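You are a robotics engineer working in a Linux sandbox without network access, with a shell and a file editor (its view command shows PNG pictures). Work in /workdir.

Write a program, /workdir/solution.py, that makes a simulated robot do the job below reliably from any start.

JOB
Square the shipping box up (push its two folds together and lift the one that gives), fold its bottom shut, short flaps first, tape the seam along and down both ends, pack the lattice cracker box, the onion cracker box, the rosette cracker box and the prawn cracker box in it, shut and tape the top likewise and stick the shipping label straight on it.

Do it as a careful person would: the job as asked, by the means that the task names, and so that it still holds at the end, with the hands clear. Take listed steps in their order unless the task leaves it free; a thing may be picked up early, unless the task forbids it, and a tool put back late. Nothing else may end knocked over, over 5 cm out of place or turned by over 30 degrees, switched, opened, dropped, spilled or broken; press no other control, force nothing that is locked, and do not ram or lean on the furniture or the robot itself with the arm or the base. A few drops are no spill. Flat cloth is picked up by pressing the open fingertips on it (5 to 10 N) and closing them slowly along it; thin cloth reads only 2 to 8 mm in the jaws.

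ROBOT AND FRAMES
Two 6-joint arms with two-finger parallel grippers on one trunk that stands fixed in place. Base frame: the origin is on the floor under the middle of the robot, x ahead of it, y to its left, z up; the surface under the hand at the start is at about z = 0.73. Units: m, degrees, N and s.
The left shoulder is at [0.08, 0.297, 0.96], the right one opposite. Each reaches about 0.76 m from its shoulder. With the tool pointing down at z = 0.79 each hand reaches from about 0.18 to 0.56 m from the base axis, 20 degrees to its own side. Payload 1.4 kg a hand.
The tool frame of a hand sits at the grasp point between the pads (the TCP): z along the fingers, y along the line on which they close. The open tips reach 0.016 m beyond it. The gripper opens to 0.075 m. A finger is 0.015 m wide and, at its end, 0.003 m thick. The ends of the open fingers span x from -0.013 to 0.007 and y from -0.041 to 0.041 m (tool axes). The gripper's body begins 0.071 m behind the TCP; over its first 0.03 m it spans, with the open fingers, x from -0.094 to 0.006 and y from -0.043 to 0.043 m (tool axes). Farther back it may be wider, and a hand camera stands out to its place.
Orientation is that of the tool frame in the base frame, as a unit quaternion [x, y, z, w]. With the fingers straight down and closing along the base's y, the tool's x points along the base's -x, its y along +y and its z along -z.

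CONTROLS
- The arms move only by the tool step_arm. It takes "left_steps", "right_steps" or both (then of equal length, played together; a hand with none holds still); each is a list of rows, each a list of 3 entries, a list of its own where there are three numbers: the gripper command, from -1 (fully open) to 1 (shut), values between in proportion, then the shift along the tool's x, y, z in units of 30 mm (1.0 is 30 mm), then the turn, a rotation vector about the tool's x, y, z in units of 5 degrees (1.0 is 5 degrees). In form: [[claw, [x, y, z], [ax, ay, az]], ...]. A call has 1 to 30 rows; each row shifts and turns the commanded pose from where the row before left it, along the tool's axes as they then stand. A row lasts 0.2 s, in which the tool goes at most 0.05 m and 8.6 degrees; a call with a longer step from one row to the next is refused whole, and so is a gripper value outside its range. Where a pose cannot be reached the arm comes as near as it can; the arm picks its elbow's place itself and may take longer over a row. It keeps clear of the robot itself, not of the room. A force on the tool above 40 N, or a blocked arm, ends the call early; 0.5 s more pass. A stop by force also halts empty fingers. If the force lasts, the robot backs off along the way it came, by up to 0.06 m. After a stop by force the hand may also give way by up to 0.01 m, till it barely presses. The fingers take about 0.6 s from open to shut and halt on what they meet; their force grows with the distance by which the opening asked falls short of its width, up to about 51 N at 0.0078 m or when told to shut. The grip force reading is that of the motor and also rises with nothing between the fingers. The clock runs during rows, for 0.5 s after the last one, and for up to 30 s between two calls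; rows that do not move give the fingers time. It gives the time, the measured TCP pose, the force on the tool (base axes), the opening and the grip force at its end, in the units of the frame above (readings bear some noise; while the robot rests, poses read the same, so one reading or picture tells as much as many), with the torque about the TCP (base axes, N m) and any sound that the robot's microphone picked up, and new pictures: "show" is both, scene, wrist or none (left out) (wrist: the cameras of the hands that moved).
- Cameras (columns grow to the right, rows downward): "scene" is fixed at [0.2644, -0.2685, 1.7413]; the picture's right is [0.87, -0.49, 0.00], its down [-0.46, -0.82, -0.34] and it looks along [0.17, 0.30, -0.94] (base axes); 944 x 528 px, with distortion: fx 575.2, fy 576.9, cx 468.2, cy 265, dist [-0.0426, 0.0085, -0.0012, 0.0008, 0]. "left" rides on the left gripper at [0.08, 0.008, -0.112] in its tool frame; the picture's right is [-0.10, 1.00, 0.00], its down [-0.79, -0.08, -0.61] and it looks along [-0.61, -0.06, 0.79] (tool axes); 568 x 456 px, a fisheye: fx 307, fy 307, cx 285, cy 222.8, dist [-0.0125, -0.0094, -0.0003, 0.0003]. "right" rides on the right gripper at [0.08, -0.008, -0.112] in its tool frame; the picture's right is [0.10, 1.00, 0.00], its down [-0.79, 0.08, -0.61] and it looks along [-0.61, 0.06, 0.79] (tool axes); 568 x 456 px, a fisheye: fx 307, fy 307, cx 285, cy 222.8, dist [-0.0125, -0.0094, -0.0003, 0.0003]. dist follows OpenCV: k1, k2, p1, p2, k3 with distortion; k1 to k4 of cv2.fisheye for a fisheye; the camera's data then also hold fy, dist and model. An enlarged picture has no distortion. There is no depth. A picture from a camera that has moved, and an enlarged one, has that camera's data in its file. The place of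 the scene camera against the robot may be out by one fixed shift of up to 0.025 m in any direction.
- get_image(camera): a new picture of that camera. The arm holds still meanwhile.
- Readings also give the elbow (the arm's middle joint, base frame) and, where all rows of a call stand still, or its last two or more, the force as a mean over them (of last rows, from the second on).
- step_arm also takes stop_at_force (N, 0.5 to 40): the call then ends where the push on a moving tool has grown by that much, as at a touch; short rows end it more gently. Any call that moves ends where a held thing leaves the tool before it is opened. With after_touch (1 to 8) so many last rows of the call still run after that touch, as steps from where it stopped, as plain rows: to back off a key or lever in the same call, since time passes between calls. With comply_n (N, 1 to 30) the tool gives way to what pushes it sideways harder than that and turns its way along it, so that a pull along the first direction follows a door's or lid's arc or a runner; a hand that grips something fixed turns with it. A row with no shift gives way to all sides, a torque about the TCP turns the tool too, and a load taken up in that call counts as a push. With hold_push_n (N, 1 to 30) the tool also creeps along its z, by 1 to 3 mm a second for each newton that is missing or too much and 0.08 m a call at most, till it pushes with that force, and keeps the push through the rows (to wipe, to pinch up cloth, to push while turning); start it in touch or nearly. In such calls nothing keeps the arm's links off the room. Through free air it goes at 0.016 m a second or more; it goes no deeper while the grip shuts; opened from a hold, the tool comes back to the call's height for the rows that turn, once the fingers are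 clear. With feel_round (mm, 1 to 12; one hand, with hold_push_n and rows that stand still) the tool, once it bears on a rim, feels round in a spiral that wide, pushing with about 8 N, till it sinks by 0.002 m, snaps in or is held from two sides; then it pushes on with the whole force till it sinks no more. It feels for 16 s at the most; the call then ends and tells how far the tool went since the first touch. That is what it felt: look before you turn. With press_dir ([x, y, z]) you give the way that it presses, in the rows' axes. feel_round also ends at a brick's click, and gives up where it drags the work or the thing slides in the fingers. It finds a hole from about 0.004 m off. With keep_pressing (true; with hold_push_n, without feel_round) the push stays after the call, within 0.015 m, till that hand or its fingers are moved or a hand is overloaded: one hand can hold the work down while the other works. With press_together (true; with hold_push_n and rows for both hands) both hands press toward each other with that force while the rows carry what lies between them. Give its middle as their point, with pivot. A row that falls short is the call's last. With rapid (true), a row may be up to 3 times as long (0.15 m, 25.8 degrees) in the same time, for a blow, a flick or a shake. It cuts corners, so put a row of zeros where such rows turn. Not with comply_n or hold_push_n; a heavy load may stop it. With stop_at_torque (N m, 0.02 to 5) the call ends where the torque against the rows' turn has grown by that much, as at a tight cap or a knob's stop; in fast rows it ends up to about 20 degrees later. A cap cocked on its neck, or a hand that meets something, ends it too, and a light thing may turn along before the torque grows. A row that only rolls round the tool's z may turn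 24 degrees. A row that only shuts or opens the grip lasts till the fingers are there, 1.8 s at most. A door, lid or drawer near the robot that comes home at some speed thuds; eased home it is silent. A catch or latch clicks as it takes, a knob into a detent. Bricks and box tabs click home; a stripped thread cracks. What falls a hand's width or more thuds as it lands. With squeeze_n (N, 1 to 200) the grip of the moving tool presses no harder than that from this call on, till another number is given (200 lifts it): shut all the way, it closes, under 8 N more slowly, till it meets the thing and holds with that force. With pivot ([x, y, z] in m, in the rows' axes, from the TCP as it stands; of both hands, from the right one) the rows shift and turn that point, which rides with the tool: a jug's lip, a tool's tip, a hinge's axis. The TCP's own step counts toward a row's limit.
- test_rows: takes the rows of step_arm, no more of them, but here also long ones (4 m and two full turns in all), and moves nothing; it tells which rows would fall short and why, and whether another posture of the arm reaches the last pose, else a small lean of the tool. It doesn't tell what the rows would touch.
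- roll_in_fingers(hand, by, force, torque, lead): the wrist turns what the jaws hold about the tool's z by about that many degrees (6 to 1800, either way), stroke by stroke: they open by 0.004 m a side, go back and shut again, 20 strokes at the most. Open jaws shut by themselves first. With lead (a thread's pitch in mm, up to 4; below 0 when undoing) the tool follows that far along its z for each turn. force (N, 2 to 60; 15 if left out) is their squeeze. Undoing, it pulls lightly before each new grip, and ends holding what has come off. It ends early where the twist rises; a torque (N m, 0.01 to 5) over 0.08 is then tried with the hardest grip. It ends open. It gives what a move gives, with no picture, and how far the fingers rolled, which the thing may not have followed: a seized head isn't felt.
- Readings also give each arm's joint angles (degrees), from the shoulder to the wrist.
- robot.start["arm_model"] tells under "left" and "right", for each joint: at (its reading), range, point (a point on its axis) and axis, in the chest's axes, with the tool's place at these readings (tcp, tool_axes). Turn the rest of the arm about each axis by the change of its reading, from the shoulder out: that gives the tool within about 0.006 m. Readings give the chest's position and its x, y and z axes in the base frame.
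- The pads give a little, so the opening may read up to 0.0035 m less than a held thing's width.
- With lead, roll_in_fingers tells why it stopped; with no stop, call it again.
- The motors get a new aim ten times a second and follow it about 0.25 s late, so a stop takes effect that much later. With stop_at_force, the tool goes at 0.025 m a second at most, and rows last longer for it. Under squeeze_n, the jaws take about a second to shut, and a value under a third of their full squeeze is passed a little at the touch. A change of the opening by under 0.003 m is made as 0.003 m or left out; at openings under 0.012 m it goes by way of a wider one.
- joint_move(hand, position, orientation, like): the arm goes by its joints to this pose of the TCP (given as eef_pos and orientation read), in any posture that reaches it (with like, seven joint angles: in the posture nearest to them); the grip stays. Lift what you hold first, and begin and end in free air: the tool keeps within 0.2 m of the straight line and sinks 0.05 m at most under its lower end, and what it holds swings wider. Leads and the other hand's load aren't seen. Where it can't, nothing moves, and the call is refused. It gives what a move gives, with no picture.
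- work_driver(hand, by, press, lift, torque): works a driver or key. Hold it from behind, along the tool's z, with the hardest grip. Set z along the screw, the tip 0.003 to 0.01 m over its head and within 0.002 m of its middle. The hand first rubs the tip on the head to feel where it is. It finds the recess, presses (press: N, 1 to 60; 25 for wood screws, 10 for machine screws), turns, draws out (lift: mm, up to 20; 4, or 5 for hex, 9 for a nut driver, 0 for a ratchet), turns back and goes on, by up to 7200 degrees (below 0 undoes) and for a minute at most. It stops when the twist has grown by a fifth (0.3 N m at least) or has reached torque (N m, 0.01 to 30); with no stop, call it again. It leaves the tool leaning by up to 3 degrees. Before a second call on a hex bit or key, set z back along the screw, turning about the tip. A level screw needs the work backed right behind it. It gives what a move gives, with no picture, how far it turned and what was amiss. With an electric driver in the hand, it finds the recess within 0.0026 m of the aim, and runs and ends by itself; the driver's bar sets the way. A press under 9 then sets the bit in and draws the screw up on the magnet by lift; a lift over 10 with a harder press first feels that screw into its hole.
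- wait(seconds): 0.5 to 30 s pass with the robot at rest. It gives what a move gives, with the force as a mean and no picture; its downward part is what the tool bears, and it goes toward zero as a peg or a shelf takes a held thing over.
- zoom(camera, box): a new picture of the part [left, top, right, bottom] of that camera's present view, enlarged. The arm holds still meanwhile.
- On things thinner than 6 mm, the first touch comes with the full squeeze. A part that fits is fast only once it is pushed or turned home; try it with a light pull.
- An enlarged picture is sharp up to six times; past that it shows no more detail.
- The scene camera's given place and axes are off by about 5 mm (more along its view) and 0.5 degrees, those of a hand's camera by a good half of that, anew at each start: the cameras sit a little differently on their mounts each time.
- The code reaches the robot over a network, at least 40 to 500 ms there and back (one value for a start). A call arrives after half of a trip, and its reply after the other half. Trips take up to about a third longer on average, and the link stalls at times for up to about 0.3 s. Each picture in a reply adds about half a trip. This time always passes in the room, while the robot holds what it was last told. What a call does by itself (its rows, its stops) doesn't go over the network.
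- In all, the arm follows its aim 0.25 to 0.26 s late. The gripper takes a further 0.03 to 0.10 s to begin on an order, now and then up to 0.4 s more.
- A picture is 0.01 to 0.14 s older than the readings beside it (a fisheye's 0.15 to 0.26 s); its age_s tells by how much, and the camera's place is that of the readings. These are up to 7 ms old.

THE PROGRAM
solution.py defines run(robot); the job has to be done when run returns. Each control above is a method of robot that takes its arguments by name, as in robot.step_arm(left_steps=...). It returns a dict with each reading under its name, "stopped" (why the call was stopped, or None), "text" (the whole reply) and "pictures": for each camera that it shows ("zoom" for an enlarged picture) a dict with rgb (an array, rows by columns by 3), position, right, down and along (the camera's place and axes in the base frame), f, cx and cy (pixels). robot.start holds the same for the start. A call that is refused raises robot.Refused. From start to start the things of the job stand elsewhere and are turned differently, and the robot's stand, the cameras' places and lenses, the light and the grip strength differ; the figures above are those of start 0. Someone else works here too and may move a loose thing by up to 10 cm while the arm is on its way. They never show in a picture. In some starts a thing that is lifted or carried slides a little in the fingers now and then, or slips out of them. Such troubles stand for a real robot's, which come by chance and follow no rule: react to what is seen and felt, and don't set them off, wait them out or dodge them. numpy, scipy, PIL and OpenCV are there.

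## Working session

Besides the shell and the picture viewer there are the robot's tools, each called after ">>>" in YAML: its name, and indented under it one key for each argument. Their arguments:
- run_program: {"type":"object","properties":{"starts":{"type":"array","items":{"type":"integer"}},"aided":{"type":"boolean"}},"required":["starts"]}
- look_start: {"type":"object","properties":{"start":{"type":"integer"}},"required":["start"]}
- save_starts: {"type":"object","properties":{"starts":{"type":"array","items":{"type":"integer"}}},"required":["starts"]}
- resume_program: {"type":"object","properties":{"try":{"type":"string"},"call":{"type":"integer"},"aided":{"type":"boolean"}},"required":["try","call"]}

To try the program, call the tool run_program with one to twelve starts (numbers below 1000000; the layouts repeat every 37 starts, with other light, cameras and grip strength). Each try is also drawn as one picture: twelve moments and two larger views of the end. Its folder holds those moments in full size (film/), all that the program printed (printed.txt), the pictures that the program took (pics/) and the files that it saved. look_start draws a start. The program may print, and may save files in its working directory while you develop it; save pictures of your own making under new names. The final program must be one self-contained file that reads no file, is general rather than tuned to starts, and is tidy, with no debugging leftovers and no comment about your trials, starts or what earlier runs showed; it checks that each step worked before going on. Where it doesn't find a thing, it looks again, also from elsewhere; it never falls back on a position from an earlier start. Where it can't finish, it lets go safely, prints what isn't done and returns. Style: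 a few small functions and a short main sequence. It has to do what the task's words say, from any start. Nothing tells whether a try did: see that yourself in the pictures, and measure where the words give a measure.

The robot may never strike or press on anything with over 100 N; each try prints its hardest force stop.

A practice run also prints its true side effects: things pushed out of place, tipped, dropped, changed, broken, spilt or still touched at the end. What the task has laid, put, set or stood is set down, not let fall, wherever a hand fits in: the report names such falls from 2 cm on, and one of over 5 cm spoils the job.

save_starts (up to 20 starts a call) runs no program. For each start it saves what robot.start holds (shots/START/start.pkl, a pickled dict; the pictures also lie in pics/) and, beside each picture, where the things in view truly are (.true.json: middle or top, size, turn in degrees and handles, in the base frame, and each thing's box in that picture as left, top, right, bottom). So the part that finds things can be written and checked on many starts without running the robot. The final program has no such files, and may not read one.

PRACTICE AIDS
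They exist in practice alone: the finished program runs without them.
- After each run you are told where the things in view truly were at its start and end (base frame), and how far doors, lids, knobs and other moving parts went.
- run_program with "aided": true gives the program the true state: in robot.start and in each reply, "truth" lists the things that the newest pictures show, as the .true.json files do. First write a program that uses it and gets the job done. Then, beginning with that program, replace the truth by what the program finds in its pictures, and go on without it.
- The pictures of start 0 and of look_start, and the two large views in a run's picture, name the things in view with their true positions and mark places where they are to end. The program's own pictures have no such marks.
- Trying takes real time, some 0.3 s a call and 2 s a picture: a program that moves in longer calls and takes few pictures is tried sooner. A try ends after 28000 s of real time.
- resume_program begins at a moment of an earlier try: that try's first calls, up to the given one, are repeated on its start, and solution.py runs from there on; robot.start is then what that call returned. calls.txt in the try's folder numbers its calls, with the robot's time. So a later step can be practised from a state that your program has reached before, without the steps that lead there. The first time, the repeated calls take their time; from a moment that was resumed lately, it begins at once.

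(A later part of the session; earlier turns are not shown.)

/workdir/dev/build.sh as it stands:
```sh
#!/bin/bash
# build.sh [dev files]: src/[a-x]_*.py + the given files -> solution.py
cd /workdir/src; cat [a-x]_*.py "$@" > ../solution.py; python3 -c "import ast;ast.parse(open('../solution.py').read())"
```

>>> run_program:
  starts: [322,307,303]
  aided: true

```text
start 322: the program ran to its end; ended at 164 s after 74 calls; force stops 0; side effects: none; picture: runs/154_start322/film.png
truly, at the start (base frame, m): lattice cracker box middle [0.313, 0.102, 0.749], turned -12.0 degrees; shipping box inside top [0.48, -0.068, 0.813], turned -98.0 degrees; onion cracker box middle [0.451, 0.174, 0.749], turned -14.0 degrees; rosette cracker box middle [0.451, 0.093, 0.749], turned 0.0 degrees; prawn cracker box middle [0.442, 0.286, 0.749], turned 80.0 degrees; shipping label middle [0.575, 0.162, 0.805], turned -90.0 degrees; shipping box front bottom flap middle [0.434, -0.062, 0.732], turned to 0.0 degrees (shut 90.0, open 0.0); shipping box left bottom flap middle [0.442, -0.032, 0.738], turned to 0.0 degrees (shut 90.0, open 0.0); shipping box back bottom flap middle [0.412, -0.22, 0.741], turned to 0.0 degrees (shut 90.0, open 0.0); shipping box left wall middle [0.529, -0.044, 0.738], turned to 2.0 degrees (shut 90.0, open 0.0); shipping box back wall middle [0.502, -0.233, 0.741], turned to 178.0 degrees (shut 90.0, open 0.0); label feeder middle [0.601, 0.162, 0.767], turned -90.0 degrees; shipping box left top flap middle [0.615, -0.056, 0.738], turned to 0.0 degrees (shut 90.0, open 0.0); shipping box front top flap middle [0.615, -0.087, 0.732], turned to 0.0 degrees (shut 90.0, open 0.0); shipping box back top flap middle [0.593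, -0.245, 0.741], turned to 0.0 degrees (shut 90.0, open 0.0)
truly, at the end (base frame, m): lattice cracker box middle [0.313, 0.102, 0.749], turned -12.0 degrees; shipping box inside top [0.48, -0.068, 0.813], turned -98.0 degrees; onion cracker box middle [0.451, 0.174, 0.749], turned -14.0 degrees; rosette cracker box middle [0.451, 0.093, 0.749], turned 0.0 degrees; prawn cracker box middle [0.442, 0.286, 0.749], turned 80.0 degrees; shipping label middle [0.575, 0.162, 0.805], turned -90.0 degrees
truly, parts that move: shipping box front bottom flap turns from 90 (shut) to 0 (open) degrees: 0 at the start, 0 to 0 on the way, 0 at the end; shipping box left bottom flap turns from 90 (shut) to 0 (open) degrees: 0 at the start, 0 to 0 on the way, 0 at the end; shipping box back bottom flap turns from 90 (shut) to 0 (open) degrees: 0 at the start, 0 to 0 on the way, 0 at the end; shipping box left wall turns from 90 (shut) to 0 (open) degrees: 2 at the start, 2 to 2 on the way, 2 at the end; shipping box back wall turns from 90 (shut) to 0 (open) degrees: 178 at the start, 178 to 178 on the way, 178 at the end; shipping box left top flap turns from 90 (shut) to 0 (open) degrees: 0 at the start, 0 to 0 on the way, 0 at the end; shipping box front top flap turns from 90 (shut) to 0 (open) degrees: 0 at the start, 0 to 0 on the way, 0 at the end; shipping box back top flap turns from 90 (shut) to 0 (open) degrees: 0 at the start, 0 to 0 on the way, 0 at the end
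home [ 0.3970452  -0.51700812 10.31790193]
True
far [ 0.38603259 -0.52240028 13.94402514] 0.4712443155565729
False [ 0.38603259 -0.52240028 13.94402514]

start 307: the program ran to its end; ended at 180 s after 98 calls; force stops 0; side effects: none; picture: runs/154_start307/film.png
truly, at the start (base frame, m): shipping box middle [0.427, -0.158, 0.732], turned -75.0 degrees; lattice cracker box middle [0.337, 0.126, 0.749], turned 79.0 degrees; shipping box inside top [0.384, -0.17, 0.813], turned -75.0 degrees; onion cracker box middle [0.336, 0.259, 0.749], turned 59.0 degrees; rosette cracker box middle [0.486, 0.085, 0.749], turned 176.0 degrees; prawn cracker box middle [0.449, 0.225, 0.749], turned -26.0 degrees; shipping label middle [0.606, 0.197, 0.805], turned -80.0 degrees; shipping box left bottom flap middle [0.335, -0.152, 0.738], turned to 0.0 degrees (shut 90.0, open 0.0); shipping box front bottom flap middle [0.339, -0.182, 0.732], turned to 0.0 degrees (shut 90.0, open 0.0); shipping box left wall middle [0.419, -0.129, 0.738], turned to 2.0 degrees (shut 90.0, open 0.0); shipping box left top flap middle [0.504, -0.106, 0.738], turned to 0.0 degrees (shut 90.0, open 0.0); shipping box front top flap middle [0.515, -0.134, 0.732], turned to 0.0 degrees (shut 90.0, open 0.0); shipping box back bottom flap middle [0.381, -0.336, 0.741], turned to 0.0 degrees (shut 90.0, open 0.0); shipping box back wall middle [0.469, -0.312, 0.741], turned to 178.0 degrees (shut 90.0, open 0.0); label feeder middle [0.632, 0.202, 0.767], turned -80.0 degrees
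truly, at the end (base frame, m): shipping box middle [0.406, -0.128, 0.732], turned -74.0 degrees; lattice cracker box middle [0.337, 0.126, 0.749], turned 79.0 degrees; shipping box inside top [0.363, -0.141, 0.813], turned -74.0 degrees; onion cracker box middle [0.336, 0.259, 0.749], turned 59.0 degrees; rosette cracker box middle [0.486, 0.085, 0.749], turned 176.0 degrees; prawn cracker box middle [0.449, 0.225, 0.749], turned -26.0 degrees; shipping label middle [0.606, 0.197, 0.805], turned -80.0 degrees; red tape gun middle [0.527, -0.446, 0.759], turned 30.0 degrees; shipping box back top flap middle [0.537, -0.257, 0.741], turned to 0.0 degrees (shut 90.0, open 0.0); shipping box back wall middle [0.449, -0.282, 0.741], turned to 178.0 degrees (shut 90.0, open 0.0); shipping box back bottom flap middle [0.361, -0.307, 0.741], turned to 0.0 degrees (shut 90.0, open 0.0); shipping box front top flap middle [0.493, -0.103, 0.732], turned to 0.0 degrees (shut 90.0, open 0.0); shipping box left top flap middle [0.481, -0.076, 0.738], turned to 0.0 degrees (shut 90.0, open 0.0); shipping box front bottom flap middle [0.318, -0.153, 0.732], turned to 0.0 degrees (shut 90.0, open 0.0); shipping box left wall middle [0.397, -0.099, 0.738], turned to 2.0 degrees (shut 90.0, open 0.0); leaflet middle [0.796, -0.145, 0.863], turned -91.0 degrees
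truly, parts that move: shipping box left bottom flap turns from 90 (shut) to 0 (open) degrees: 0 at the start, 0 to 0 on the way, 0 at the end; shipping box front bottom flap turns from 90 (shut) to 0 (open) degrees: 0 at the start, 0 to 0 on the way, 0 at the end; shipping box left wall turns from 90 (shut) to 0 (open) degrees: 2 at the start, 2 to 2 on the way, 2 at the end; shipping box left top flap turns from 90 (shut) to 0 (open) degrees: 0 at the start, 0 to 0 on the way, 0 at the end; shipping box front top flap turns from 90 (shut) to 0 (open) degrees: 0 at the start, 0 to 0 on the way, 0 at the end; shipping box back bottom flap turns from 90 (shut) to 0 (open) degrees: 0 at the start, 0 to 0 on the way, 0 at the end; shipping box back wall turns from 90 (shut) to 0 (open) degrees: 178 at the start, 178 to 178 on the way, 178 at the end; shipping box back top flap turns from 90 (shut) to 0 (open) degrees: 0 at the start, 0 to 0 on the way, 0 at the end
home [ 0.49359558 -0.46868534 -3.09510901]
True
far [ 0.61044637 -0.54203473 29.60011539] 0.664885133472349
  want [ 0.708 -0.458  0.787] w 0.052 at [ 0.7   -0.456  0.783]
  want [ 0.708 -0.458  0.787] w 0.052 at [ 0.703 -0.457  0.783]
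  want [ 0.679 -0.451  0.787] w 0.027 at [ 0.689 -0.454  0.784]
  want [ 0.65  -0.444  0.787] w 0.027 at [ 0.655 -0.445  0.784]
  want [ 0.621 -0.437  0.787] w 0.027 at [ 0.623 -0.437  0.783]
  want [ 0.591 -0.43   0.787] w 0.027 at [ 0.592 -0.429  0.783]
  want [ 0.562 -0.423  0.787] w 0.027 at [ 0.562 -0.423  0.783]
True [ 0.46315284 -0.50685569 30.46567713]

start 303: the program ran to its end; ended at 148 s after 74 calls; force stops 0; side effects: none; picture: runs/154_start303/film.png
truly, at the start (base frame, m): lattice cracker box middle [0.281, 0.165, 0.749], turned 89.0 degrees; shipping box inside top [0.427, -0.017, 0.813], turned -126.0 degrees; onion cracker box middle [0.279, 0.308, 0.749], turned 77.0 degrees; rosette cracker box middle [0.432, 0.175, 0.749], turned -72.0 degrees; prawn cracker box middle [0.408, 0.31, 0.749], turned -113.0 degrees; shipping label middle [0.552, 0.203, 0.805], turned -100.0 degrees; shipping box back bottom flap middle [0.296, -0.12, 0.741], turned to 0.0 degrees (shut 90.0, open 0.0); shipping box right bottom flap middle [0.282, -0.147, 0.735], turned to -0.0 degrees (shut 90.0, open 0.0); shipping box front bottom flap middle [0.389, 0.01, 0.732], turned to 0.0 degrees (shut 90.0, open 0.0); shipping box left bottom flap middle [0.41, 0.032, 0.738], turned to 0.0 degrees (shut 90.0, open 0.0); shipping box back wall middle [0.37, -0.173, 0.741], turned to 178.0 degrees (shut 90.0, open 0.0); shipping box left wall middle [0.481, -0.019, 0.738], turned to 2.0 degrees (shut 90.0, open 0.0); shipping box back top flap middle [0.444, -0.226, 0.741], turned to 0.0 degrees (shut 90.0, open 0.0); shipping box front top flap middle [0.538, -0.097, 0.732], turned to 0.0 degrees (shut 90.0, open 0.0); shipping box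 left top flap middle [0.552, -0.07, 0.738], turned to 0.0 degrees (shut 90.0, open 0.0); label feeder middle [0.577, 0.198, 0.767], turned -100.0 degrees
truly, at the end (base frame, m): lattice cracker box middle [0.281, 0.165, 0.749], turned 89.0 degrees; shipping box inside top [0.427, -0.017, 0.813], turned -126.0 degrees; onion cracker box middle [0.279, 0.308, 0.749], turned 77.0 degrees; rosette cracker box middle [0.432, 0.175, 0.749], turned -72.0 degrees; prawn cracker box middle [0.408, 0.31, 0.749], turned -113.0 degrees; shipping label middle [0.552, 0.203, 0.805], turned -100.0 degrees; shipping box left bottom flap middle [0.41, 0.032, 0.738], turned to 0.0 degrees (shut 90.0, open 0.0)
truly, parts that move: shipping box back bottom flap turns from 90 (shut) to 0 (open) degrees: 0 at the start, 0 to 0 on the way, 0 at the end; shipping box right bottom flap turns from 90 (shut) to 0 (open) degrees: -0 at the start, -0 to -0 on the way, -0 at the end; shipping box front bottom flap turns from 90 (shut) to 0 (open) degrees: 0 at the start, 0 to 0 on the way, 0 at the end; shipping box left bottom flap turns from 90 (shut) to 0 (open) degrees: 0 at the start, 0 to 0 on the way, 0 at the end; shipping box back wall turns from 90 (shut) to 0 (open) degrees: 178 at the start, 178 to 178 on the way, 178 at the end; shipping box left wall turns from 90 (shut) to 0 (open) degrees: 2 at the start, 2 to 2 on the way, 2 at the end; shipping box back top flap turns from 90 (shut) to 0 (open) degrees: 0 at the start, 0 to 0 on the way, 0 at the end; shipping box front top flap turns from 90 (shut) to 0 (open) degrees: 0 at the start, 0 to 0 on the way, 0 at the end
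home [ 0.37924764 -0.43016451  4.94562904]
True
far [ 0.37071549 -0.43102659  6.61018751] 0.4408610992539262
False [ 0.37071549 -0.43102659  6.61018751]
```

```bash
cd /workdir; dev/build.sh; cmp solution.py /tmp/final_C1.py && echo same; python3 -m pyflakes solution.py 2>&1 | head; python3 -c "import solution"; grep -c "def run" solution.py; rm -rf /tmp/src_C; cp -r src /tmp/src_C
```

```text
same
python3.13: No module named pyflakes
1
```

>>> run_program:
  starts: [322,327,330,331,332,333,334,335,336,337,338,339]

```text
start 322: the program ran to its end; ended at 1596 s after 867 calls; force stops 0; side effects: none; picture: runs/155_start322/film.png
truly, at the start (base frame, m): lattice cracker box middle [0.313, 0.102, 0.749], turned -12.0 degrees; shipping box inside top [0.48, -0.068, 0.813], turned -98.0 degrees; onion cracker box middle [0.451, 0.174, 0.749], turned -14.0 degrees; rosette cracker box middle [0.451, 0.093, 0.749], turned 0.0 degrees; prawn cracker box middle [0.442, 0.286, 0.749], turned 80.0 degrees; shipping label middle [0.575, 0.162, 0.805], turned -90.0 degrees; shipping box front bottom flap middle [0.434, -0.062, 0.732], turned to 0.0 degrees (shut 90.0, open 0.0); shipping box left bottom flap middle [0.442, -0.032, 0.738], turned to 0.0 degrees (shut 90.0, open 0.0); shipping box back bottom flap middle [0.412, -0.22, 0.741], turned to 0.0 degrees (shut 90.0, open 0.0); shipping box left wall middle [0.529, -0.044, 0.738], turned to 2.0 degrees (shut 90.0, open 0.0); shipping box back wall middle [0.502, -0.233, 0.741], turned to 178.0 degrees (shut 90.0, open 0.0); label feeder middle [0.601, 0.162, 0.767], turned -90.0 degrees; shipping box left top flap middle [0.615, -0.056, 0.738], turned to 0.0 degrees (shut 90.0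, open 0.0); shipping box front top flap middle [0.615, -0.087, 0.732], turned to 0.0 degrees (shut 90.0, open 0.0); shipping box back top flap middle [0.593, -0.245, 0.741], turned to 0.0 degrees (shut 90.0, open 0.0)
truly, at the end (base frame, m): shipping box middle [0.493, -0.043, 0.782], turned -43.0 degrees; shipping label middle [0.462, -0.075, 0.835], turned -133.0 degrees; shipping box left top flap middle [0.383, -0.053, 0.829], turned to 90.1 degrees (shut 90.0, open 0.0); shipping box left wall middle [0.354, -0.025, 0.782], turned to 91.7 degrees (shut 90.0, open 0.0)
truly, parts that move: shipping box front bottom flap turns from 90 (shut) to 0 (open) degrees: 0 at the start, -7.8 to 90.3 on the way, 90 at the end; shipping box left bottom flap turns from 90 (shut) to 0 (open) degrees: 0 at the start, 0 to 162.8 on the way, 89.7 at the end; shipping box back bottom flap turns from 90 (shut) to 0 (open) degrees: 0 at the start, -5.4 to 90.3 on the way, 90 at the end; shipping box left wall turns from 90 (shut) to 0 (open) degrees: 2 at the start, 2 to 112.3 on the way, 91.7 at the end; shipping box back wall turns from 90 (shut) to 0 (open) degrees: 178 at the start, 67.7 to 178 on the way, 88.3 at the end; shipping box left top flap turns from 90 (shut) to 0 (open) degrees: 0 at the start, -1.3 to 165.5 on the way, 90.1 at the end; shipping box front top flap turns from 90 (shut) to 0 (open) degrees: 0 at the start, -3.5 to 90.3 on the way, 90.3 at the end; shipping box back top flap turns from 90 (shut) to 0 (open) degrees: 0 at the start, -7 to 90.3 on the way, 89.9 at the end

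start 327: the program ran to its end; ended at 1369 s after 882 calls; force stops 2, the hardest at 41 N; side effects: none; picture: runs/155_start327/film.png
truly, at the start (base frame, m): shipping box middle [0.318, -0.192, 0.732], turned -131.0 degrees; lattice cracker box middle [0.444, 0.08, 0.749], turned -140.0 degrees; shipping box inside top [0.285, -0.162, 0.813], turned -131.0 degrees; onion cracker box middle [0.452, 0.215, 0.749], turned 143.0 degrees; rosette cracker box middle [0.418, -0.026, 0.749], turned -40.0 degrees; prawn cracker box middle [0.615, 0.13, 0.749], turned 49.0 degrees; shipping label middle [0.554, -0.097, 0.805], turned -130.0 degrees; shipping box left wall middle [0.338, -0.169, 0.738], turned to 2.0 degrees (shut 90.0, open 0.0); shipping box left bottom flap middle [0.272, -0.112, 0.738], turned to 0.0 degrees (shut 90.0, open 0.0); shipping box front bottom flap middle [0.249, -0.132, 0.732], turned to 0.0 degrees (shut 90.0, open 0.0); shipping box left top flap middle [0.404, -0.226, 0.738], turned to 0.0 degrees (shut 90.0, open 0.0); shipping box front top flap middle [0.387, -0.251, 0.732], turned to 0.0 degrees (shut 90.0, open 0.0); shipping box back wall middle [0.214, -0.313, 0.741], turned to 178.0 degrees (shut 90.0, open 0.0); shipping box back bottom flap middle [0.145, -0.253, 0.741], turned to 0.0 degrees (shut 90.0, open 0.0); shipping box back top flap middle [0.283, -0.372, 0.741], turned to 0.0 degrees (shut 90.0, open 0.0); label feeder middle [0.574, -0.113, 0.767], turned -130.0 degrees
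truly, at the end (base frame, m): shipping box middle [0.294, -0.008, 0.861], turned -76.0 degrees; lattice cracker box middle [0.53, 0.272, 0.749], turned 151.0 degrees; shipping box inside top [0.373, 0.013, 0.906], turned -76.0 degrees; onion cracker box middle [0.452, 0.215, 0.749], turned 143.0 degrees; rosette cracker box middle [0.626, 0.043, 0.749], turned 0.0 degrees; prawn cracker box middle [0.615, 0.13, 0.749], turned 49.0 degrees; shipping label middle [0.575, -0.078, 0.805], turned -134.0 degrees; shipping box right bottom flap middle [0.398, -0.089, 0.949], turned to 1.8 degrees (shut 90.0, open 0.0); shipping box right wall middle [0.399, -0.09, 0.861], turned to 94.2 degrees (shut 90.0, open 0.0); shipping box left bottom flap middle [0.343, 0.128, 0.949], turned to -1.4 degrees (shut 90.0, open 0.0); shipping box front bottom flap middle [0.293, -0.008, 0.952], turned to -0.8 degrees (shut 90.0, open 0.0); shipping box left wall middle [0.343, 0.127, 0.861], turned to 94.2 degrees (shut 90.0, open 0.0); shipping box right top flap middle [0.4, -0.091, 0.774], turned to -1.4 degrees (shut 90.0, open 0.0); shipping box left top flap middle [0.343, 0.127, 0.774], turned to -0.2 degrees (shut 90.0, open 0.0); shipping box front top flap middle [0.288, -0.009, 0.77], turned to -7.9 degrees (shut 90.0, open 0.0); leaflet middle [0.567, -0.434, 0.863], turned -136.0 degrees
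truly, parts that move: shipping box left wall turns from 90 (shut) to 0 (open) degrees: 2 at the start, 2 to 135 on the way, 94.2 at the end; shipping box left bottom flap turns from 90 (shut) to 0 (open) degrees: 0 at the start, -8.6 to 2 on the way, -1.4 at the end; shipping box front bottom flap turns from 90 (shut) to 0 (open) degrees: 0 at the start, -11 to 4.8 on the way, -0.8 at the end; shipping box left top flap turns from 90 (shut) to 0 (open) degrees: 0 at the start, -1.4 to 1.4 on the way, -0.2 at the end; shipping box front top flap turns from 90 (shut) to 0 (open) degrees: 0 at the start, -20.8 to 6.4 on the way, -7.9 at the end; shipping box back wall turns from 90 (shut) to 0 (open) degrees: 178 at the start, 45 to 178 on the way, 85.8 at the end; shipping box back bottom flap turns from 90 (shut) to 0 (open) degrees: 0 at the start, -3 to 14.9 on the way, 5.3 at the end; shipping box back top flap turns from 90 (shut) to 0 (open) degrees: 0 at the start, -1.3 to 5.7 on the way, 4.5 at the end
Trouble in unfold: the flat box would not open
Trouble in fold_short_flaps: the box is not where it should be
Trouble in fold_short_flaps: the box is not where it should be
Trouble in fold_short_flaps: the box is not where it should be
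Trouble in fold_short_flaps: the box is not where it should be
Trouble in fold_short_flaps: a short flap would not stay down
Trouble in fold_short_flaps: the box is not where it should be
Trouble in fold_short_flaps: a short flap would not stay down
Not done: fold short flaps, fold long flaps, tape seam, turn over, pack, fold short flaps, fold long flaps, tape seam, take label, stick label, tidy up, check label

start 330: the program ran to its end; ended at 1592 s after 908 calls; force stops 2, the hardest at 40 N; side effects: none; picture: runs/155_start330/film.png
truly, at the start (base frame, m): lattice cracker box middle [0.489, 0.031, 0.749], turned -35.0 degrees; shipping box inside top [0.453, -0.197, 0.813], turned -151.0 degrees; onion cracker box middle [0.603, 0.109, 0.749], turned 78.0 degrees; rosette cracker box middle [0.587, -0.051, 0.749], turned -133.0 degrees; prawn cracker box middle [0.684, -0.001, 0.749], turned 160.0 degrees; shipping label middle [0.732, -0.115, 0.805], turned -138.0 degrees; shipping box back bottom flap middle [0.291, -0.232, 0.741], turned to 0.0 degrees (shut 90.0, open 0.0); shipping box right bottom flap middle [0.266, -0.25, 0.735], turned to -0.0 degrees (shut 90.0, open 0.0); shipping box back wall middle [0.334, -0.313, 0.741], turned to 178.0 degrees (shut 90.0, open 0.0); shipping box front bottom flap middle [0.431, -0.156, 0.732], turned to 0.0 degrees (shut 90.0, open 0.0); shipping box left bottom flap middle [0.459, -0.145, 0.738], turned to 0.0 degrees (shut 90.0, open 0.0); shipping box left wall middle [0.501, -0.222, 0.738], turned to 2.0 degrees (shut 90.0, open 0.0); shipping box back top flap middle [0.378, -0.393, 0.741], turned to 0.0 degrees (shut 90.0, open 0.0); shipping box front top flap middle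 [0.518, -0.316, 0.732], turned to 0.0 degrees (shut 90.0, open 0.0); shipping box left top flap middle [0.543, -0.299, 0.738], turned to 0.0 degrees (shut 90.0, open 0.0); red tape gun middle [0.156, -0.497, 0.759], turned -14.0 degrees
truly, at the end (base frame, m): shipping box middle [0.402, -0.142, 0.782], turned 139.0 degrees; shipping label middle [0.48, -0.051, 0.836], turned -132.0 degrees; red tape gun middle [0.153, -0.517, 0.759], turned -14.0 degrees; shipping box right top flap middle [0.404, -0.036, 0.829], turned to 90.0 degrees (shut 90.0, open 0.0); shipping box right wall middle [0.374, -0.008, 0.782], turned to 91.5 degrees (shut 90.0, open 0.0)
truly, parts that move: shipping box back bottom flap turns from 90 (shut) to 0 (open) degrees: 0 at the start, -5.7 to 90.3 on the way, 90 at the end; shipping box right bottom flap turns from 90 (shut) to 0 (open) degrees: -0 at the start, -1.1 to 147 on the way, 89.7 at the end; shipping box back wall turns from 90 (shut) to 0 (open) degrees: 178 at the start, 69.8 to 178 on the way, 88.5 at the end; shipping box front bottom flap turns from 90 (shut) to 0 (open) degrees: 0 at the start, -8.7 to 90.3 on the way, 90 at the end; shipping box left bottom flap turns from 90 (shut) to 0 (open) degrees: 0 at the start, 0 to 164.5 on the way, 89.7 at the end; shipping box left wall turns from 90 (shut) to 0 (open) degrees: 2 at the start, 2 to 110.2 on the way, 91.5 at the end; shipping box back top flap turns from 90 (shut) to 0 (open) degrees: 0 at the start, -2.8 to 90.3 on the way, 90.3 at the end; shipping box front top flap turns from 90 (shut) to 0 (open) degrees: 0 at the start, -8.2 to 90.3 on the way, 90.1 at the end

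start 331: the program ran to its end; ended at 1638 s after 929 calls; force stops 1, the hardest at 40 N; side effects: none; picture: runs/155_start331/film.png
truly, at the start (base frame, m): lattice cracker box middle [0.359, 0.11, 0.749], turned -56.0 degrees; shipping box inside top [0.515, -0.079, 0.813], turned -124.0 degrees; onion cracker box middle [0.332, 0.223, 0.749], turned 101.0 degrees; rosette cracker box middle [0.533, 0.119, 0.749], turned 90.0 degrees; prawn cracker box middle [0.509, 0.27, 0.749], turned 172.0 degrees; shipping label middle [0.619, 0.099, 0.805], turned -85.0 degrees; shipping box back bottom flap middle [0.387, -0.187, 0.741], turned to 0.0 degrees (shut 90.0, open 0.0); shipping box right bottom flap middle [0.374, -0.214, 0.735], turned to -0.0 degrees (shut 90.0, open 0.0); shipping box front bottom flap middle [0.476, -0.054, 0.732], turned to 0.0 degrees (shut 90.0, open 0.0); shipping box left bottom flap middle [0.495, -0.031, 0.738], turned to 0.0 degrees (shut 90.0, open 0.0); shipping box back wall middle [0.463, -0.237, 0.741], turned to 178.0 degrees (shut 90.0, open 0.0); shipping box left wall middle [0.568, -0.079, 0.738], turned to 2.0 degrees (shut 90.0, open 0.0); shipping box back top flap middle [0.539, -0.288, 0.741], turned to 0.0 degrees (shut 90.0, open 0.0); shipping box right top flap middle [0.519, -0.311, 0.735], turned to -0.0 degrees (shut 90.0, open 0.0); shipping box front top flap middle [0.628, -0.155, 0.732], turned to 0.0 degrees (shut 90.0, open 0.0); shipping box left top flap middle [0.641, -0.127, 0.738], turned to 0.0 degrees (shut 90.0, open 0.0)
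truly, at the end (base frame, m): shipping box middle [0.525, -0.08, 0.782], turned -40.0 degrees; shipping label middle [0.496, -0.113, 0.836], turned -129.0 degrees
truly, parts that move: shipping box back bottom flap turns from 90 (shut) to 0 (open) degrees: 0 at the start, -5.2 to 90.3 on the way, 90 at the end; shipping box right bottom flap turns from 90 (shut) to 0 (open) degrees: -0 at the start, -0 to 150.1 on the way, 89.7 at the end; shipping box front bottom flap turns from 90 (shut) to 0 (open) degrees: 0 at the start, -7 to 90.3 on the way, 90 at the end; shipping box left bottom flap turns from 90 (shut) to 0 (open) degrees: 0 at the start, -0.7 to 166.9 on the way, 89.7 at the end; shipping box back wall turns from 90 (shut) to 0 (open) degrees: 178 at the start, 69.4 to 178 on the way, 88.3 at the end; shipping box left wall turns from 90 (shut) to 0 (open) degrees: 2 at the start, 2 to 110.6 on the way, 91.7 at the end; shipping box back top flap turns from 90 (shut) to 0 (open) degrees: 0 at the start, -8.4 to 90.3 on the way, 89.9 at the end; shipping box right top flap turns from 90 (shut) to 0 (open) degrees: -0 at the start, -2.9 to 99.7 on the way, 90 at the end

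start 332: the program ran to its end; ended at 1955 s after 908 calls; force stops 0; side effects: none; picture: runs/155_start332/film.png
truly, at the start (base frame, m): lattice cracker box middle [0.422, 0.118, 0.749], turned 161.0 degrees; shipping box inside top [0.326, -0.142, 0.813], turned -148.0 degrees; onion cracker box middle [0.655, 0.15, 0.749], turned -143.0 degrees; rosette cracker box middle [0.457, -0.016, 0.749], turned 134.0 degrees; prawn cracker box middle [0.589, 0.04, 0.749], turned 177.0 degrees; shipping label middle [0.68, -0.017, 0.805], turned -132.0 degrees; shipping box left bottom flap middle [0.328, -0.089, 0.738], turned to 0.0 degrees (shut 90.0, open 0.0); shipping box front bottom flap middle [0.301, -0.102, 0.732], turned to 0.0 degrees (shut 90.0, open 0.0); shipping box left wall middle [0.375, -0.163, 0.738], turned to 2.0 degrees (shut 90.0, open 0.0); shipping box left top flap middle [0.422, -0.237, 0.738], turned to 0.0 degrees (shut 90.0, open 0.0); shipping box back bottom flap middle [0.166, -0.188, 0.741], turned to 0.0 degrees (shut 90.0, open 0.0); shipping box front top flap middle [0.399, -0.256, 0.732], turned to 0.0 degrees (shut 90.0, open 0.0); shipping box back wall middle [0.215, -0.265, 0.741], turned to 178.0 degrees (shut 90.0, open 0.0); shipping box back top flap middle [0.264, -0.342, 0.741], turned to 0.0 degrees (shut 90.0, open 0.0); leaflet middle [0.548, -0.359, 0.863], turned -146.0 degrees; label feeder middle [0.699, -0.034, 0.767], turned -132.0 degrees
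truly, at the end (base frame, m): shipping box middle [0.459, 0.052, 0.782], turned -15.0 degrees; onion cracker box middle [0.49, -0.074, 0.794], turned 164.0 degrees; rosette cracker box middle [0.49, -0.071, 0.756], turned 165.0 degrees; shipping label middle [0.68, -0.017, 0.805], turned -132.0 degrees; shipping box front top flap middle [0.451, 0.022, 0.859], turned to 49.8 degrees (shut 90.0, open 0.0); shipping box left top flap middle [0.367, -0.009, 0.83], turned to 88.7 degrees (shut 90.0, open 0.0); shipping box left wall middle [0.328, 0.002, 0.782], turned to 91.8 degrees (shut 90.0, open 0.0); shipping box back top flap middle [0.421, -0.073, 0.857], turned to 53.3 degrees (shut 90.0, open 0.0); red tape gun middle [0.21, -0.815, 0.772], turned 28.0 degrees
truly, parts that move: shipping box left bottom flap turns from 90 (shut) to 0 (open) degrees: 0 at the start, 0 to 166.7 on the way, 89.7 at the end; shipping box front bottom flap turns from 90 (shut) to 0 (open) degrees: 0 at the start, -7.5 to 90.3 on the way, 90 at the end; shipping box left wall turns from 90 (shut) to 0 (open) degrees: 2 at the start, 2 to 112.3 on the way, 91.8 at the end; shipping box left top flap turns from 90 (shut) to 0 (open) degrees: 0 at the start, -1 to 168.4 on the way, 88.7 at the end; shipping box back bottom flap turns from 90 (shut) to 0 (open) degrees: 0 at the start, -5.4 to 90.3 on the way, 90 at the end; shipping box front top flap turns from 90 (shut) to 0 (open) degrees: 0 at the start, -14.7 to 88.1 on the way, 49.8 at the end; shipping box back wall turns from 90 (shut) to 0 (open) degrees: 178 at the start, 67.7 to 178 on the way, 88.2 at the end; shipping box back top flap turns from 90 (shut) to 0 (open) degrees: 0 at the start, -8 to 90.3 on the way, 53.3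 at the end
Trouble in tape_seam: the tape gun cannot be fetched while the left hand holds the seam
Trouble in recover: the gun was not found
Trouble in recover: the gun was not found
Trouble in recover: the gun was not found
Not done: tape seam, take label, stick label, tidy up, check label

start 333: the program ran to its end; ended at 1578 s after 825 calls; force stops 0; side effects: none; picture: runs/155_start333/film.png
truly, at the start (base frame, m): shipping box middle [0.4, -0.038, 0.732], turned -90.0 degrees; lattice cracker box middle [0.329, 0.128, 0.749], turned 60.0 degrees; shipping box inside top [0.355, -0.038, 0.813], turned -90.0 degrees; onion cracker box middle [0.285, 0.36, 0.749], turned -170.0 degrees; rosette cracker box middle [0.394, 0.35, 0.749], turned -1.0 degrees; prawn cracker box middle [0.42, 0.261, 0.749], turned 22.0 degrees; shipping label middle [0.525, 0.212, 0.805], turned -90.0 degrees; shipping box left bottom flap middle [0.313, -0.008, 0.738], turned to 0.0 degrees (shut 90.0, open 0.0); shipping box front bottom flap middle [0.309, -0.038, 0.732], turned to 0.0 degrees (shut 90.0, open 0.0); shipping box left wall middle [0.4, -0.008, 0.738], turned to 2.0 degrees (shut 90.0, open 0.0); shipping box back bottom flap middle [0.309, -0.198, 0.741], turned to 0.0 degrees (shut 90.0, open 0.0); shipping box left top flap middle [0.487, -0.008, 0.738], turned to 0.0 degrees (shut 90.0, open 0.0); shipping box front top flap middle [0.491, -0.038, 0.732], turned to 0.0 degrees (shut 90.0, open 0.0); shipping box back wall middle [0.4, -0.198, 0.741], turned to 178.0 degrees (shut 90.0, open 0.0); label feeder middle [0.551, 0.212, 0.767], turned -90.0 degrees; shipping box back top flap middle [0.491, -0.198, 0.741], turned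 to 0.0 degrees (shut 90.0, open 0.0)
truly, at the end (base frame, m): shipping box middle [0.399, -0.149, 0.782], turned 132.0 degrees; shipping label middle [0.487, -0.072, 0.836], turned -139.0 degrees; label feeder middle [0.551, 0.212, 0.767], turned -90.0 degrees; shipping box right wall middle [0.388, -0.013, 0.782], turned to 91.5 degrees (shut 90.0, open 0.0); shipping box right top flap middle [0.414, -0.044, 0.829], turned to 90.3 degrees (shut 90.0, open 0.0); red tape gun middle [0.412, -0.433, 0.759], turned 10.0 degrees
truly, parts that move: shipping box left bottom flap turns from 90 (shut) to 0 (open) degrees: 0 at the start, 0 to 167.7 on the way, 89.7 at the end; shipping box front bottom flap turns from 90 (shut) to 0 (open) degrees: 0 at the start, -7.2 to 90.3 on the way, 90 at the end; shipping box left wall turns from 90 (shut) to 0 (open) degrees: 2 at the start, 2 to 110.8 on the way, 91.5 at the end; shipping box back bottom flap turns from 90 (shut) to 0 (open) degrees: 0 at the start, -6.1 to 90.3 on the way, 90 at the end; shipping box left top flap turns from 90 (shut) to 0 (open) degrees: 0 at the start, -2.3 to 97.2 on the way, 90 at the end; shipping box front top flap turns from 90 (shut) to 0 (open) degrees: 0 at the start, -7.9 to 90.3 on the way, 90.1 at the end; shipping box back wall turns from 90 (shut) to 0 (open) degrees: 178 at the start, 69.2 to 178 on the way, 88.5 at the end; shipping box back top flap turns from 90 (shut) to 0 (open) degrees: 0 at the start, -3.1 to 90.3 on the way, 90.3 at the end

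start 334: the program ran to its end; ended at 1414 s after 987 calls; force stops 0; side effects: none; picture: runs/155_start334/film.png
truly, at the start (base frame, m): shipping box middle [0.327, -0.093, 0.732], turned -70.0 degrees; lattice cracker box middle [0.273, 0.194, 0.749], turned -102.0 degrees; shipping box inside top [0.285, -0.108, 0.813], turned -70.0 degrees; onion cracker box middle [0.317, 0.377, 0.749], turned 155.0 degrees; rosette cracker box middle [0.4, 0.124, 0.749], turned 132.0 degrees; prawn cracker box middle [0.57, 0.305, 0.749], turned -126.0 degrees; shipping label middle [0.514, 0.154, 0.805], turned -88.0 degrees; shipping box left wall middle [0.317, -0.064, 0.738], turned to 2.0 degrees (shut 90.0, open 0.0); shipping box left bottom flap middle [0.235, -0.094, 0.738], turned to 0.0 degrees (shut 90.0, open 0.0); shipping box front bottom flap middle [0.241, -0.124, 0.732], turned to 0.0 degrees (shut 90.0, open 0.0); shipping box left top flap middle [0.399, -0.035, 0.738], turned to 0.0 degrees (shut 90.0, open 0.0); shipping box front top flap middle [0.413, -0.062, 0.732], turned to 0.0 degrees (shut 90.0, open 0.0); label feeder middle [0.54, 0.155, 0.767], turned -88.0 degrees; shipping box back wall middle [0.381, -0.243, 0.741], turned to 178.0 degrees (shut 90.0, open 0.0); shipping box back bottom flap middle [0.295, -0.274, 0.741], turned to 0.0 degrees (shut 90.0, open 0.0); shipping box back top flap middle [0.467, -0.212, 0.741], turned to 0.0 degrees (shut 90.0, open 0.0)
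truly, at the end (base frame, m): shipping box middle [0.482, -0.085, 0.782], turned -48.0 degrees; shipping label middle [0.445, -0.114, 0.836], turned -139.0 degrees; red tape gun middle [0.411, -0.409, 0.759], turned 17.0 degrees
truly, parts that move: shipping box left wall turns from 90 (shut) to 0 (open) degrees: 2 at the start, 2 to 109.5 on the way, 91.1 at the end; shipping box left bottom flap turns from 90 (shut) to 0 (open) degrees: 0 at the start, 0 to 165.1 on the way, 89.7 at the end; shipping box front bottom flap turns from 90 (shut) to 0 (open) degrees: 0 at the start, -6.8 to 90.3 on the way, 89.8 at the end; shipping box left top flap turns from 90 (shut) to 0 (open) degrees: 0 at the start, -0.9 to 167.3 on the way, 90 at the end; shipping box front top flap turns from 90 (shut) to 0 (open) degrees: 0 at the start, -7.2 to 90.3 on the way, 90.3 at the end; shipping box back wall turns from 90 (shut) to 0 (open) degrees: 178 at the start, 70.5 to 178 on the way, 88.9 at the end; shipping box back bottom flap turns from 90 (shut) to 0 (open) degrees: 0 at the start, -5.5 to 90.3 on the way, 90 at the end; shipping box back top flap turns from 90 (shut) to 0 (open) degrees: 0 at the start, -7.7 to 90.3 on the way, 89.9 at the end
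Trouble in tape_seam: the tape does not run
Trouble in recover: the box is not where it should be

start 335: the program ran to its end; ended at 1295 s after 808 calls; force stops 0; side effects: none; picture: runs/155_start335/film.png
truly, at the start (base frame, m): lattice cracker box middle [0.39, 0.107, 0.749], turned -87.0 degrees; shipping box inside top [0.455, -0.088, 0.813], turned -90.0 degrees; onion cracker box middle [0.365, 0.262, 0.749], turned -58.0 degrees; rosette cracker box middle [0.534, 0.097, 0.749], turned 105.0 degrees; prawn cracker box middle [0.487, 0.32, 0.749], turned 146.0 degrees; shipping label middle [0.625, 0.162, 0.805], turned -90.0 degrees; shipping box left bottom flap middle [0.413, -0.058, 0.738], turned to 0.0 degrees (shut 90.0, open 0.0); shipping box front bottom flap middle [0.409, -0.088, 0.732], turned to 0.0 degrees (shut 90.0, open 0.0); shipping box left wall middle [0.5, -0.058, 0.738], turned to 2.0 degrees (shut 90.0, open 0.0); shipping box back bottom flap middle [0.409, -0.248, 0.741], turned to 0.0 degrees (shut 90.0, open 0.0); shipping box back wall middle [0.5, -0.248, 0.741], turned to 178.0 degrees (shut 90.0, open 0.0); shipping box left top flap middle [0.587, -0.058, 0.738], turned to 0.0 degrees (shut 90.0, open 0.0); label feeder middle [0.651, 0.162, 0.767], turned -90.0 degrees; shipping box front top flap middle [0.591, -0.088, 0.732], turned to 0.0 degrees (shut 90.0, open 0.0); shipping box back top flap middle [0.591, -0.248, 0.741], turned to 0.0 degrees (shut 90.0, open 0.0)
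truly, at the end (base frame, m): shipping box middle [0.524, -0.04, 0.782], turned -38.0 degrees; shipping label middle [0.492, -0.072, 0.836], turned -128.0 degrees; shipping box left top flap middle [0.414, -0.059, 0.829], turned to 89.7 degrees (shut 90.0, open 0.0); shipping box left wall middle [0.383, -0.033, 0.782], turned to 91.8 degrees (shut 90.0, open 0.0)
truly, parts that move: shipping box left bottom flap turns from 90 (shut) to 0 (open) degrees: 0 at the start, 0 to 166.3 on the way, 89.7 at the end; shipping box front bottom flap turns from 90 (shut) to 0 (open) degrees: 0 at the start, -7.7 to 90.3 on the way, 90 at the end; shipping box left wall turns from 90 (shut) to 0 (open) degrees: 2 at the start, 2 to 109.7 on the way, 91.8 at the end; shipping box back bottom flap turns from 90 (shut) to 0 (open) degrees: 0 at the start, -5.1 to 90.3 on the way, 90 at the end; shipping box back wall turns from 90 (shut) to 0 (open) degrees: 178 at the start, 70.3 to 178 on the way, 88.2 at the end; shipping box left top flap turns from 90 (shut) to 0 (open) degrees: 0 at the start, -0.9 to 169 on the way, 89.7 at the end; shipping box front top flap turns from 90 (shut) to 0 (open) degrees: 0 at the start, -5.3 to 89.8 on the way, 89.8 at the end; shipping box back top flap turns from 90 (shut) to 0 (open) degrees: 0 at the start, -7.9 to 90.3 on the way, 89.9 at the end
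Trouble in turn_over: the box did not turn over

start 336: the program ran to its end; ended at 1563 s after 827 calls; force stops 0; side effects: none; picture: runs/155_start336/film.png
truly, at the start (base frame, m): shipping box middle [0.496, -0.051, 0.732], turned -70.0 degrees; lattice cracker box middle [0.39, 0.188, 0.749], turned -113.0 degrees; shipping box inside top [0.454, -0.066, 0.813], turned -70.0 degrees; onion cracker box middle [0.387, 0.364, 0.749], turned -160.0 degrees; rosette cracker box middle [0.508, 0.14, 0.749], turned 65.0 degrees; prawn cracker box middle [0.522, 0.268, 0.749], turned 59.0 degrees; shipping label middle [0.644, 0.243, 0.805], turned -107.0 degrees; shipping box left bottom flap middle [0.404, -0.052, 0.738], turned to 0.0 degrees (shut 90.0, open 0.0); shipping box front bottom flap middle [0.41, -0.082, 0.732], turned to 0.0 degrees (shut 90.0, open 0.0); shipping box left wall middle [0.486, -0.022, 0.738], turned to 2.0 degrees (shut 90.0, open 0.0); shipping box back bottom flap middle [0.465, -0.232, 0.741], turned to 0.0 degrees (shut 90.0, open 0.0); shipping box left top flap middle [0.568, 0.007, 0.738], turned to 0.0 degrees (shut 90.0, open 0.0); shipping box back wall middle [0.55, -0.201, 0.741], turned to 178.0 degrees (shut 90.0, open 0.0); shipping box front top flap middle [0.582, -0.02, 0.732], turned to 0.0 degrees (shut 90.0, open 0.0); label feeder middle [0.669, 0.235, 0.767], turned -107.0 degrees
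truly, at the end (base frame, m): shipping box middle [0.512, -0.049, 0.782], turned -38.0 degrees; shipping label middle [0.48, -0.084, 0.836], turned -129.0 degrees
truly, parts that move: shipping box left bottom flap turns from 90 (shut) to 0 (open) degrees: 0 at the start, 0 to 164 on the way, 89.7 at the end; shipping box front bottom flap turns from 90 (shut) to 0 (open) degrees: 0 at the start, -6.4 to 90.3 on the way, 90 at the end; shipping box left wall turns from 90 (shut) to 0 (open) degrees: 2 at the start, 2 to 110.4 on the way, 91.7 at the end; shipping box back bottom flap turns from 90 (shut) to 0 (open) degrees: 0 at the start, -7.1 to 90.3 on the way, 90 at the end; shipping box left top flap turns from 90 (shut) to 0 (open) degrees: 0 at the start, -1 to 168.3 on the way, 90 at the end; shipping box back wall turns from 90 (shut) to 0 (open) degrees: 178 at the start, 69.6 to 178 on the way, 88.3 at the end; shipping box front top flap turns from 90 (shut) to 0 (open) degrees: 0 at the start, -6.1 to 90.3 on the way, 90.3 at the end; shipping box back top flap turns from 90 (shut) to 0 (open) degrees: 0 at the start, -6.9 to 90.3 on the way, 89.8 at the end

start 337: the program ran to its end; ended at 1344 s after 826 calls; force stops 0; side effects: none; picture: runs/155_start337/film.png
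truly, at the start (base frame, m): shipping box middle [0.415, -0.058, 0.732], turned -75.0 degrees; lattice cracker box middle [0.433, 0.164, 0.749], turned -99.0 degrees; shipping box inside top [0.372, -0.07, 0.813], turned -75.0 degrees; onion cracker box middle [0.453, 0.389, 0.749], turned -52.0 degrees; rosette cracker box middle [0.537, 0.143, 0.749], turned -73.0 degrees; prawn cracker box middle [0.607, 0.312, 0.749], turned -49.0 degrees; shipping label middle [0.648, 0.145, 0.805], turned -66.0 degrees; shipping box left bottom flap middle [0.323, -0.052, 0.738], turned to 0.0 degrees (shut 90.0, open 0.0); shipping box front bottom flap middle [0.327, -0.083, 0.732], turned to 0.0 degrees (shut 90.0, open 0.0); shipping box left wall middle [0.407, -0.029, 0.738], turned to 2.0 degrees (shut 90.0, open 0.0); shipping box left top flap middle [0.491, -0.006, 0.738], turned to 0.0 degrees (shut 90.0, open 0.0); shipping box back bottom flap middle [0.369, -0.237, 0.741], turned to 0.0 degrees (shut 90.0, open 0.0); shipping box front top flap middle [0.503, -0.034, 0.732], turned to 0.0 degrees (shut 90.0, open 0.0); shipping box back wall middle [0.457, -0.212, 0.741], turned to 178.0 degrees (shut 90.0, open 0.0); shipping box back top flap middle [0.546, -0.188, 0.741], turned to 0.0 degrees (shut 90.0, open 0.0); label feeder middle [0.672, 0.156, 0.767], turned -66.0 degrees
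truly, at the end (base frame, m): shipping box middle [0.501, -0.047, 0.782], turned -44.0 degrees; shipping label middle [0.47, -0.076, 0.835], turned -135.0 degrees; shipping box left top flap middle [0.39, -0.055, 0.829], turned to 90.0 degrees (shut 90.0, open 0.0); shipping box left wall middle [0.361, -0.026, 0.782], turned to 91.8 degrees (shut 90.0, open 0.0)
truly, parts that move: shipping box left bottom flap turns from 90 (shut) to 0 (open) degrees: 0 at the start, 0 to 167.8 on the way, 89.7 at the end; shipping box front bottom flap turns from 90 (shut) to 0 (open) degrees: 0 at the start, -7.1 to 90.3 on the way, 90 at the end; shipping box left wall turns from 90 (shut) to 0 (open) degrees: 2 at the start, 2 to 109.6 on the way, 91.8 at the end; shipping box left top flap turns from 90 (shut) to 0 (open) degrees: 0 at the start, -1.1 to 165.4 on the way, 90 at the end; shipping box back bottom flap turns from 90 (shut) to 0 (open) degrees: 0 at the start, -5.2 to 90.3 on the way, 90 at the end; shipping box front top flap turns from 90 (shut) to 0 (open) degrees: 0 at the start, -3.8 to 90.3 on the way, 90.3 at the end; shipping box back wall turns from 90 (shut) to 0 (open) degrees: 178 at the start, 70.4 to 178 on the way, 88.2 at the end; shipping box back top flap turns from 90 (shut) to 0 (open) degrees: 0 at the start, -7.6 to 90.3 on the way, 89.8 at the end
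Trouble in stand_up: the box is not where it should be

start 338: the program ran to its end; ended at 880 s after 443 calls; force stops 0; side effects: none; picture: runs/155_start338/film.png
truly, at the start (base frame, m): shipping box middle [0.468, -0.085, 0.732], turned -72.0 degrees; lattice cracker box middle [0.423, 0.102, 0.749], turned -65.0 degrees; shipping box inside top [0.426, -0.099, 0.813], turned -72.0 degrees; onion cracker box middle [0.45, 0.247, 0.749], turned 88.0 degrees; rosette cracker box middle [0.555, 0.097, 0.749], turned -18.0 degrees; prawn cracker box middle [0.473, 0.348, 0.749], turned 3.0 degrees; shipping label middle [0.675, 0.216, 0.805], turned -64.0 degrees; shipping box left bottom flap middle [0.376, -0.083, 0.738], turned to 0.0 degrees (shut 90.0, open 0.0); shipping box front bottom flap middle [0.381, -0.113, 0.732], turned to 0.0 degrees (shut 90.0, open 0.0); shipping box left wall middle [0.459, -0.056, 0.738], turned to 2.0 degrees (shut 90.0, open 0.0); shipping box back bottom flap middle [0.43, -0.265, 0.741], turned to 0.0 degrees (shut 90.0, open 0.0); shipping box left top flap middle [0.542, -0.029, 0.738], turned to 0.0 degrees (shut 90.0, open 0.0); shipping box front top flap middle [0.555, -0.057, 0.732], turned to 0.0 degrees (shut 90.0, open 0.0); shipping box back wall middle [0.517, -0.237, 0.741], turned to 178.0 degrees (shut 90.0, open 0.0); shipping box back top flap middle [0.604, -0.209, 0.741], turned to 0.0 degrees (shut 90.0, open 0.0); label feeder middle [0.699, 0.227, 0.767], turned -64.0 degrees
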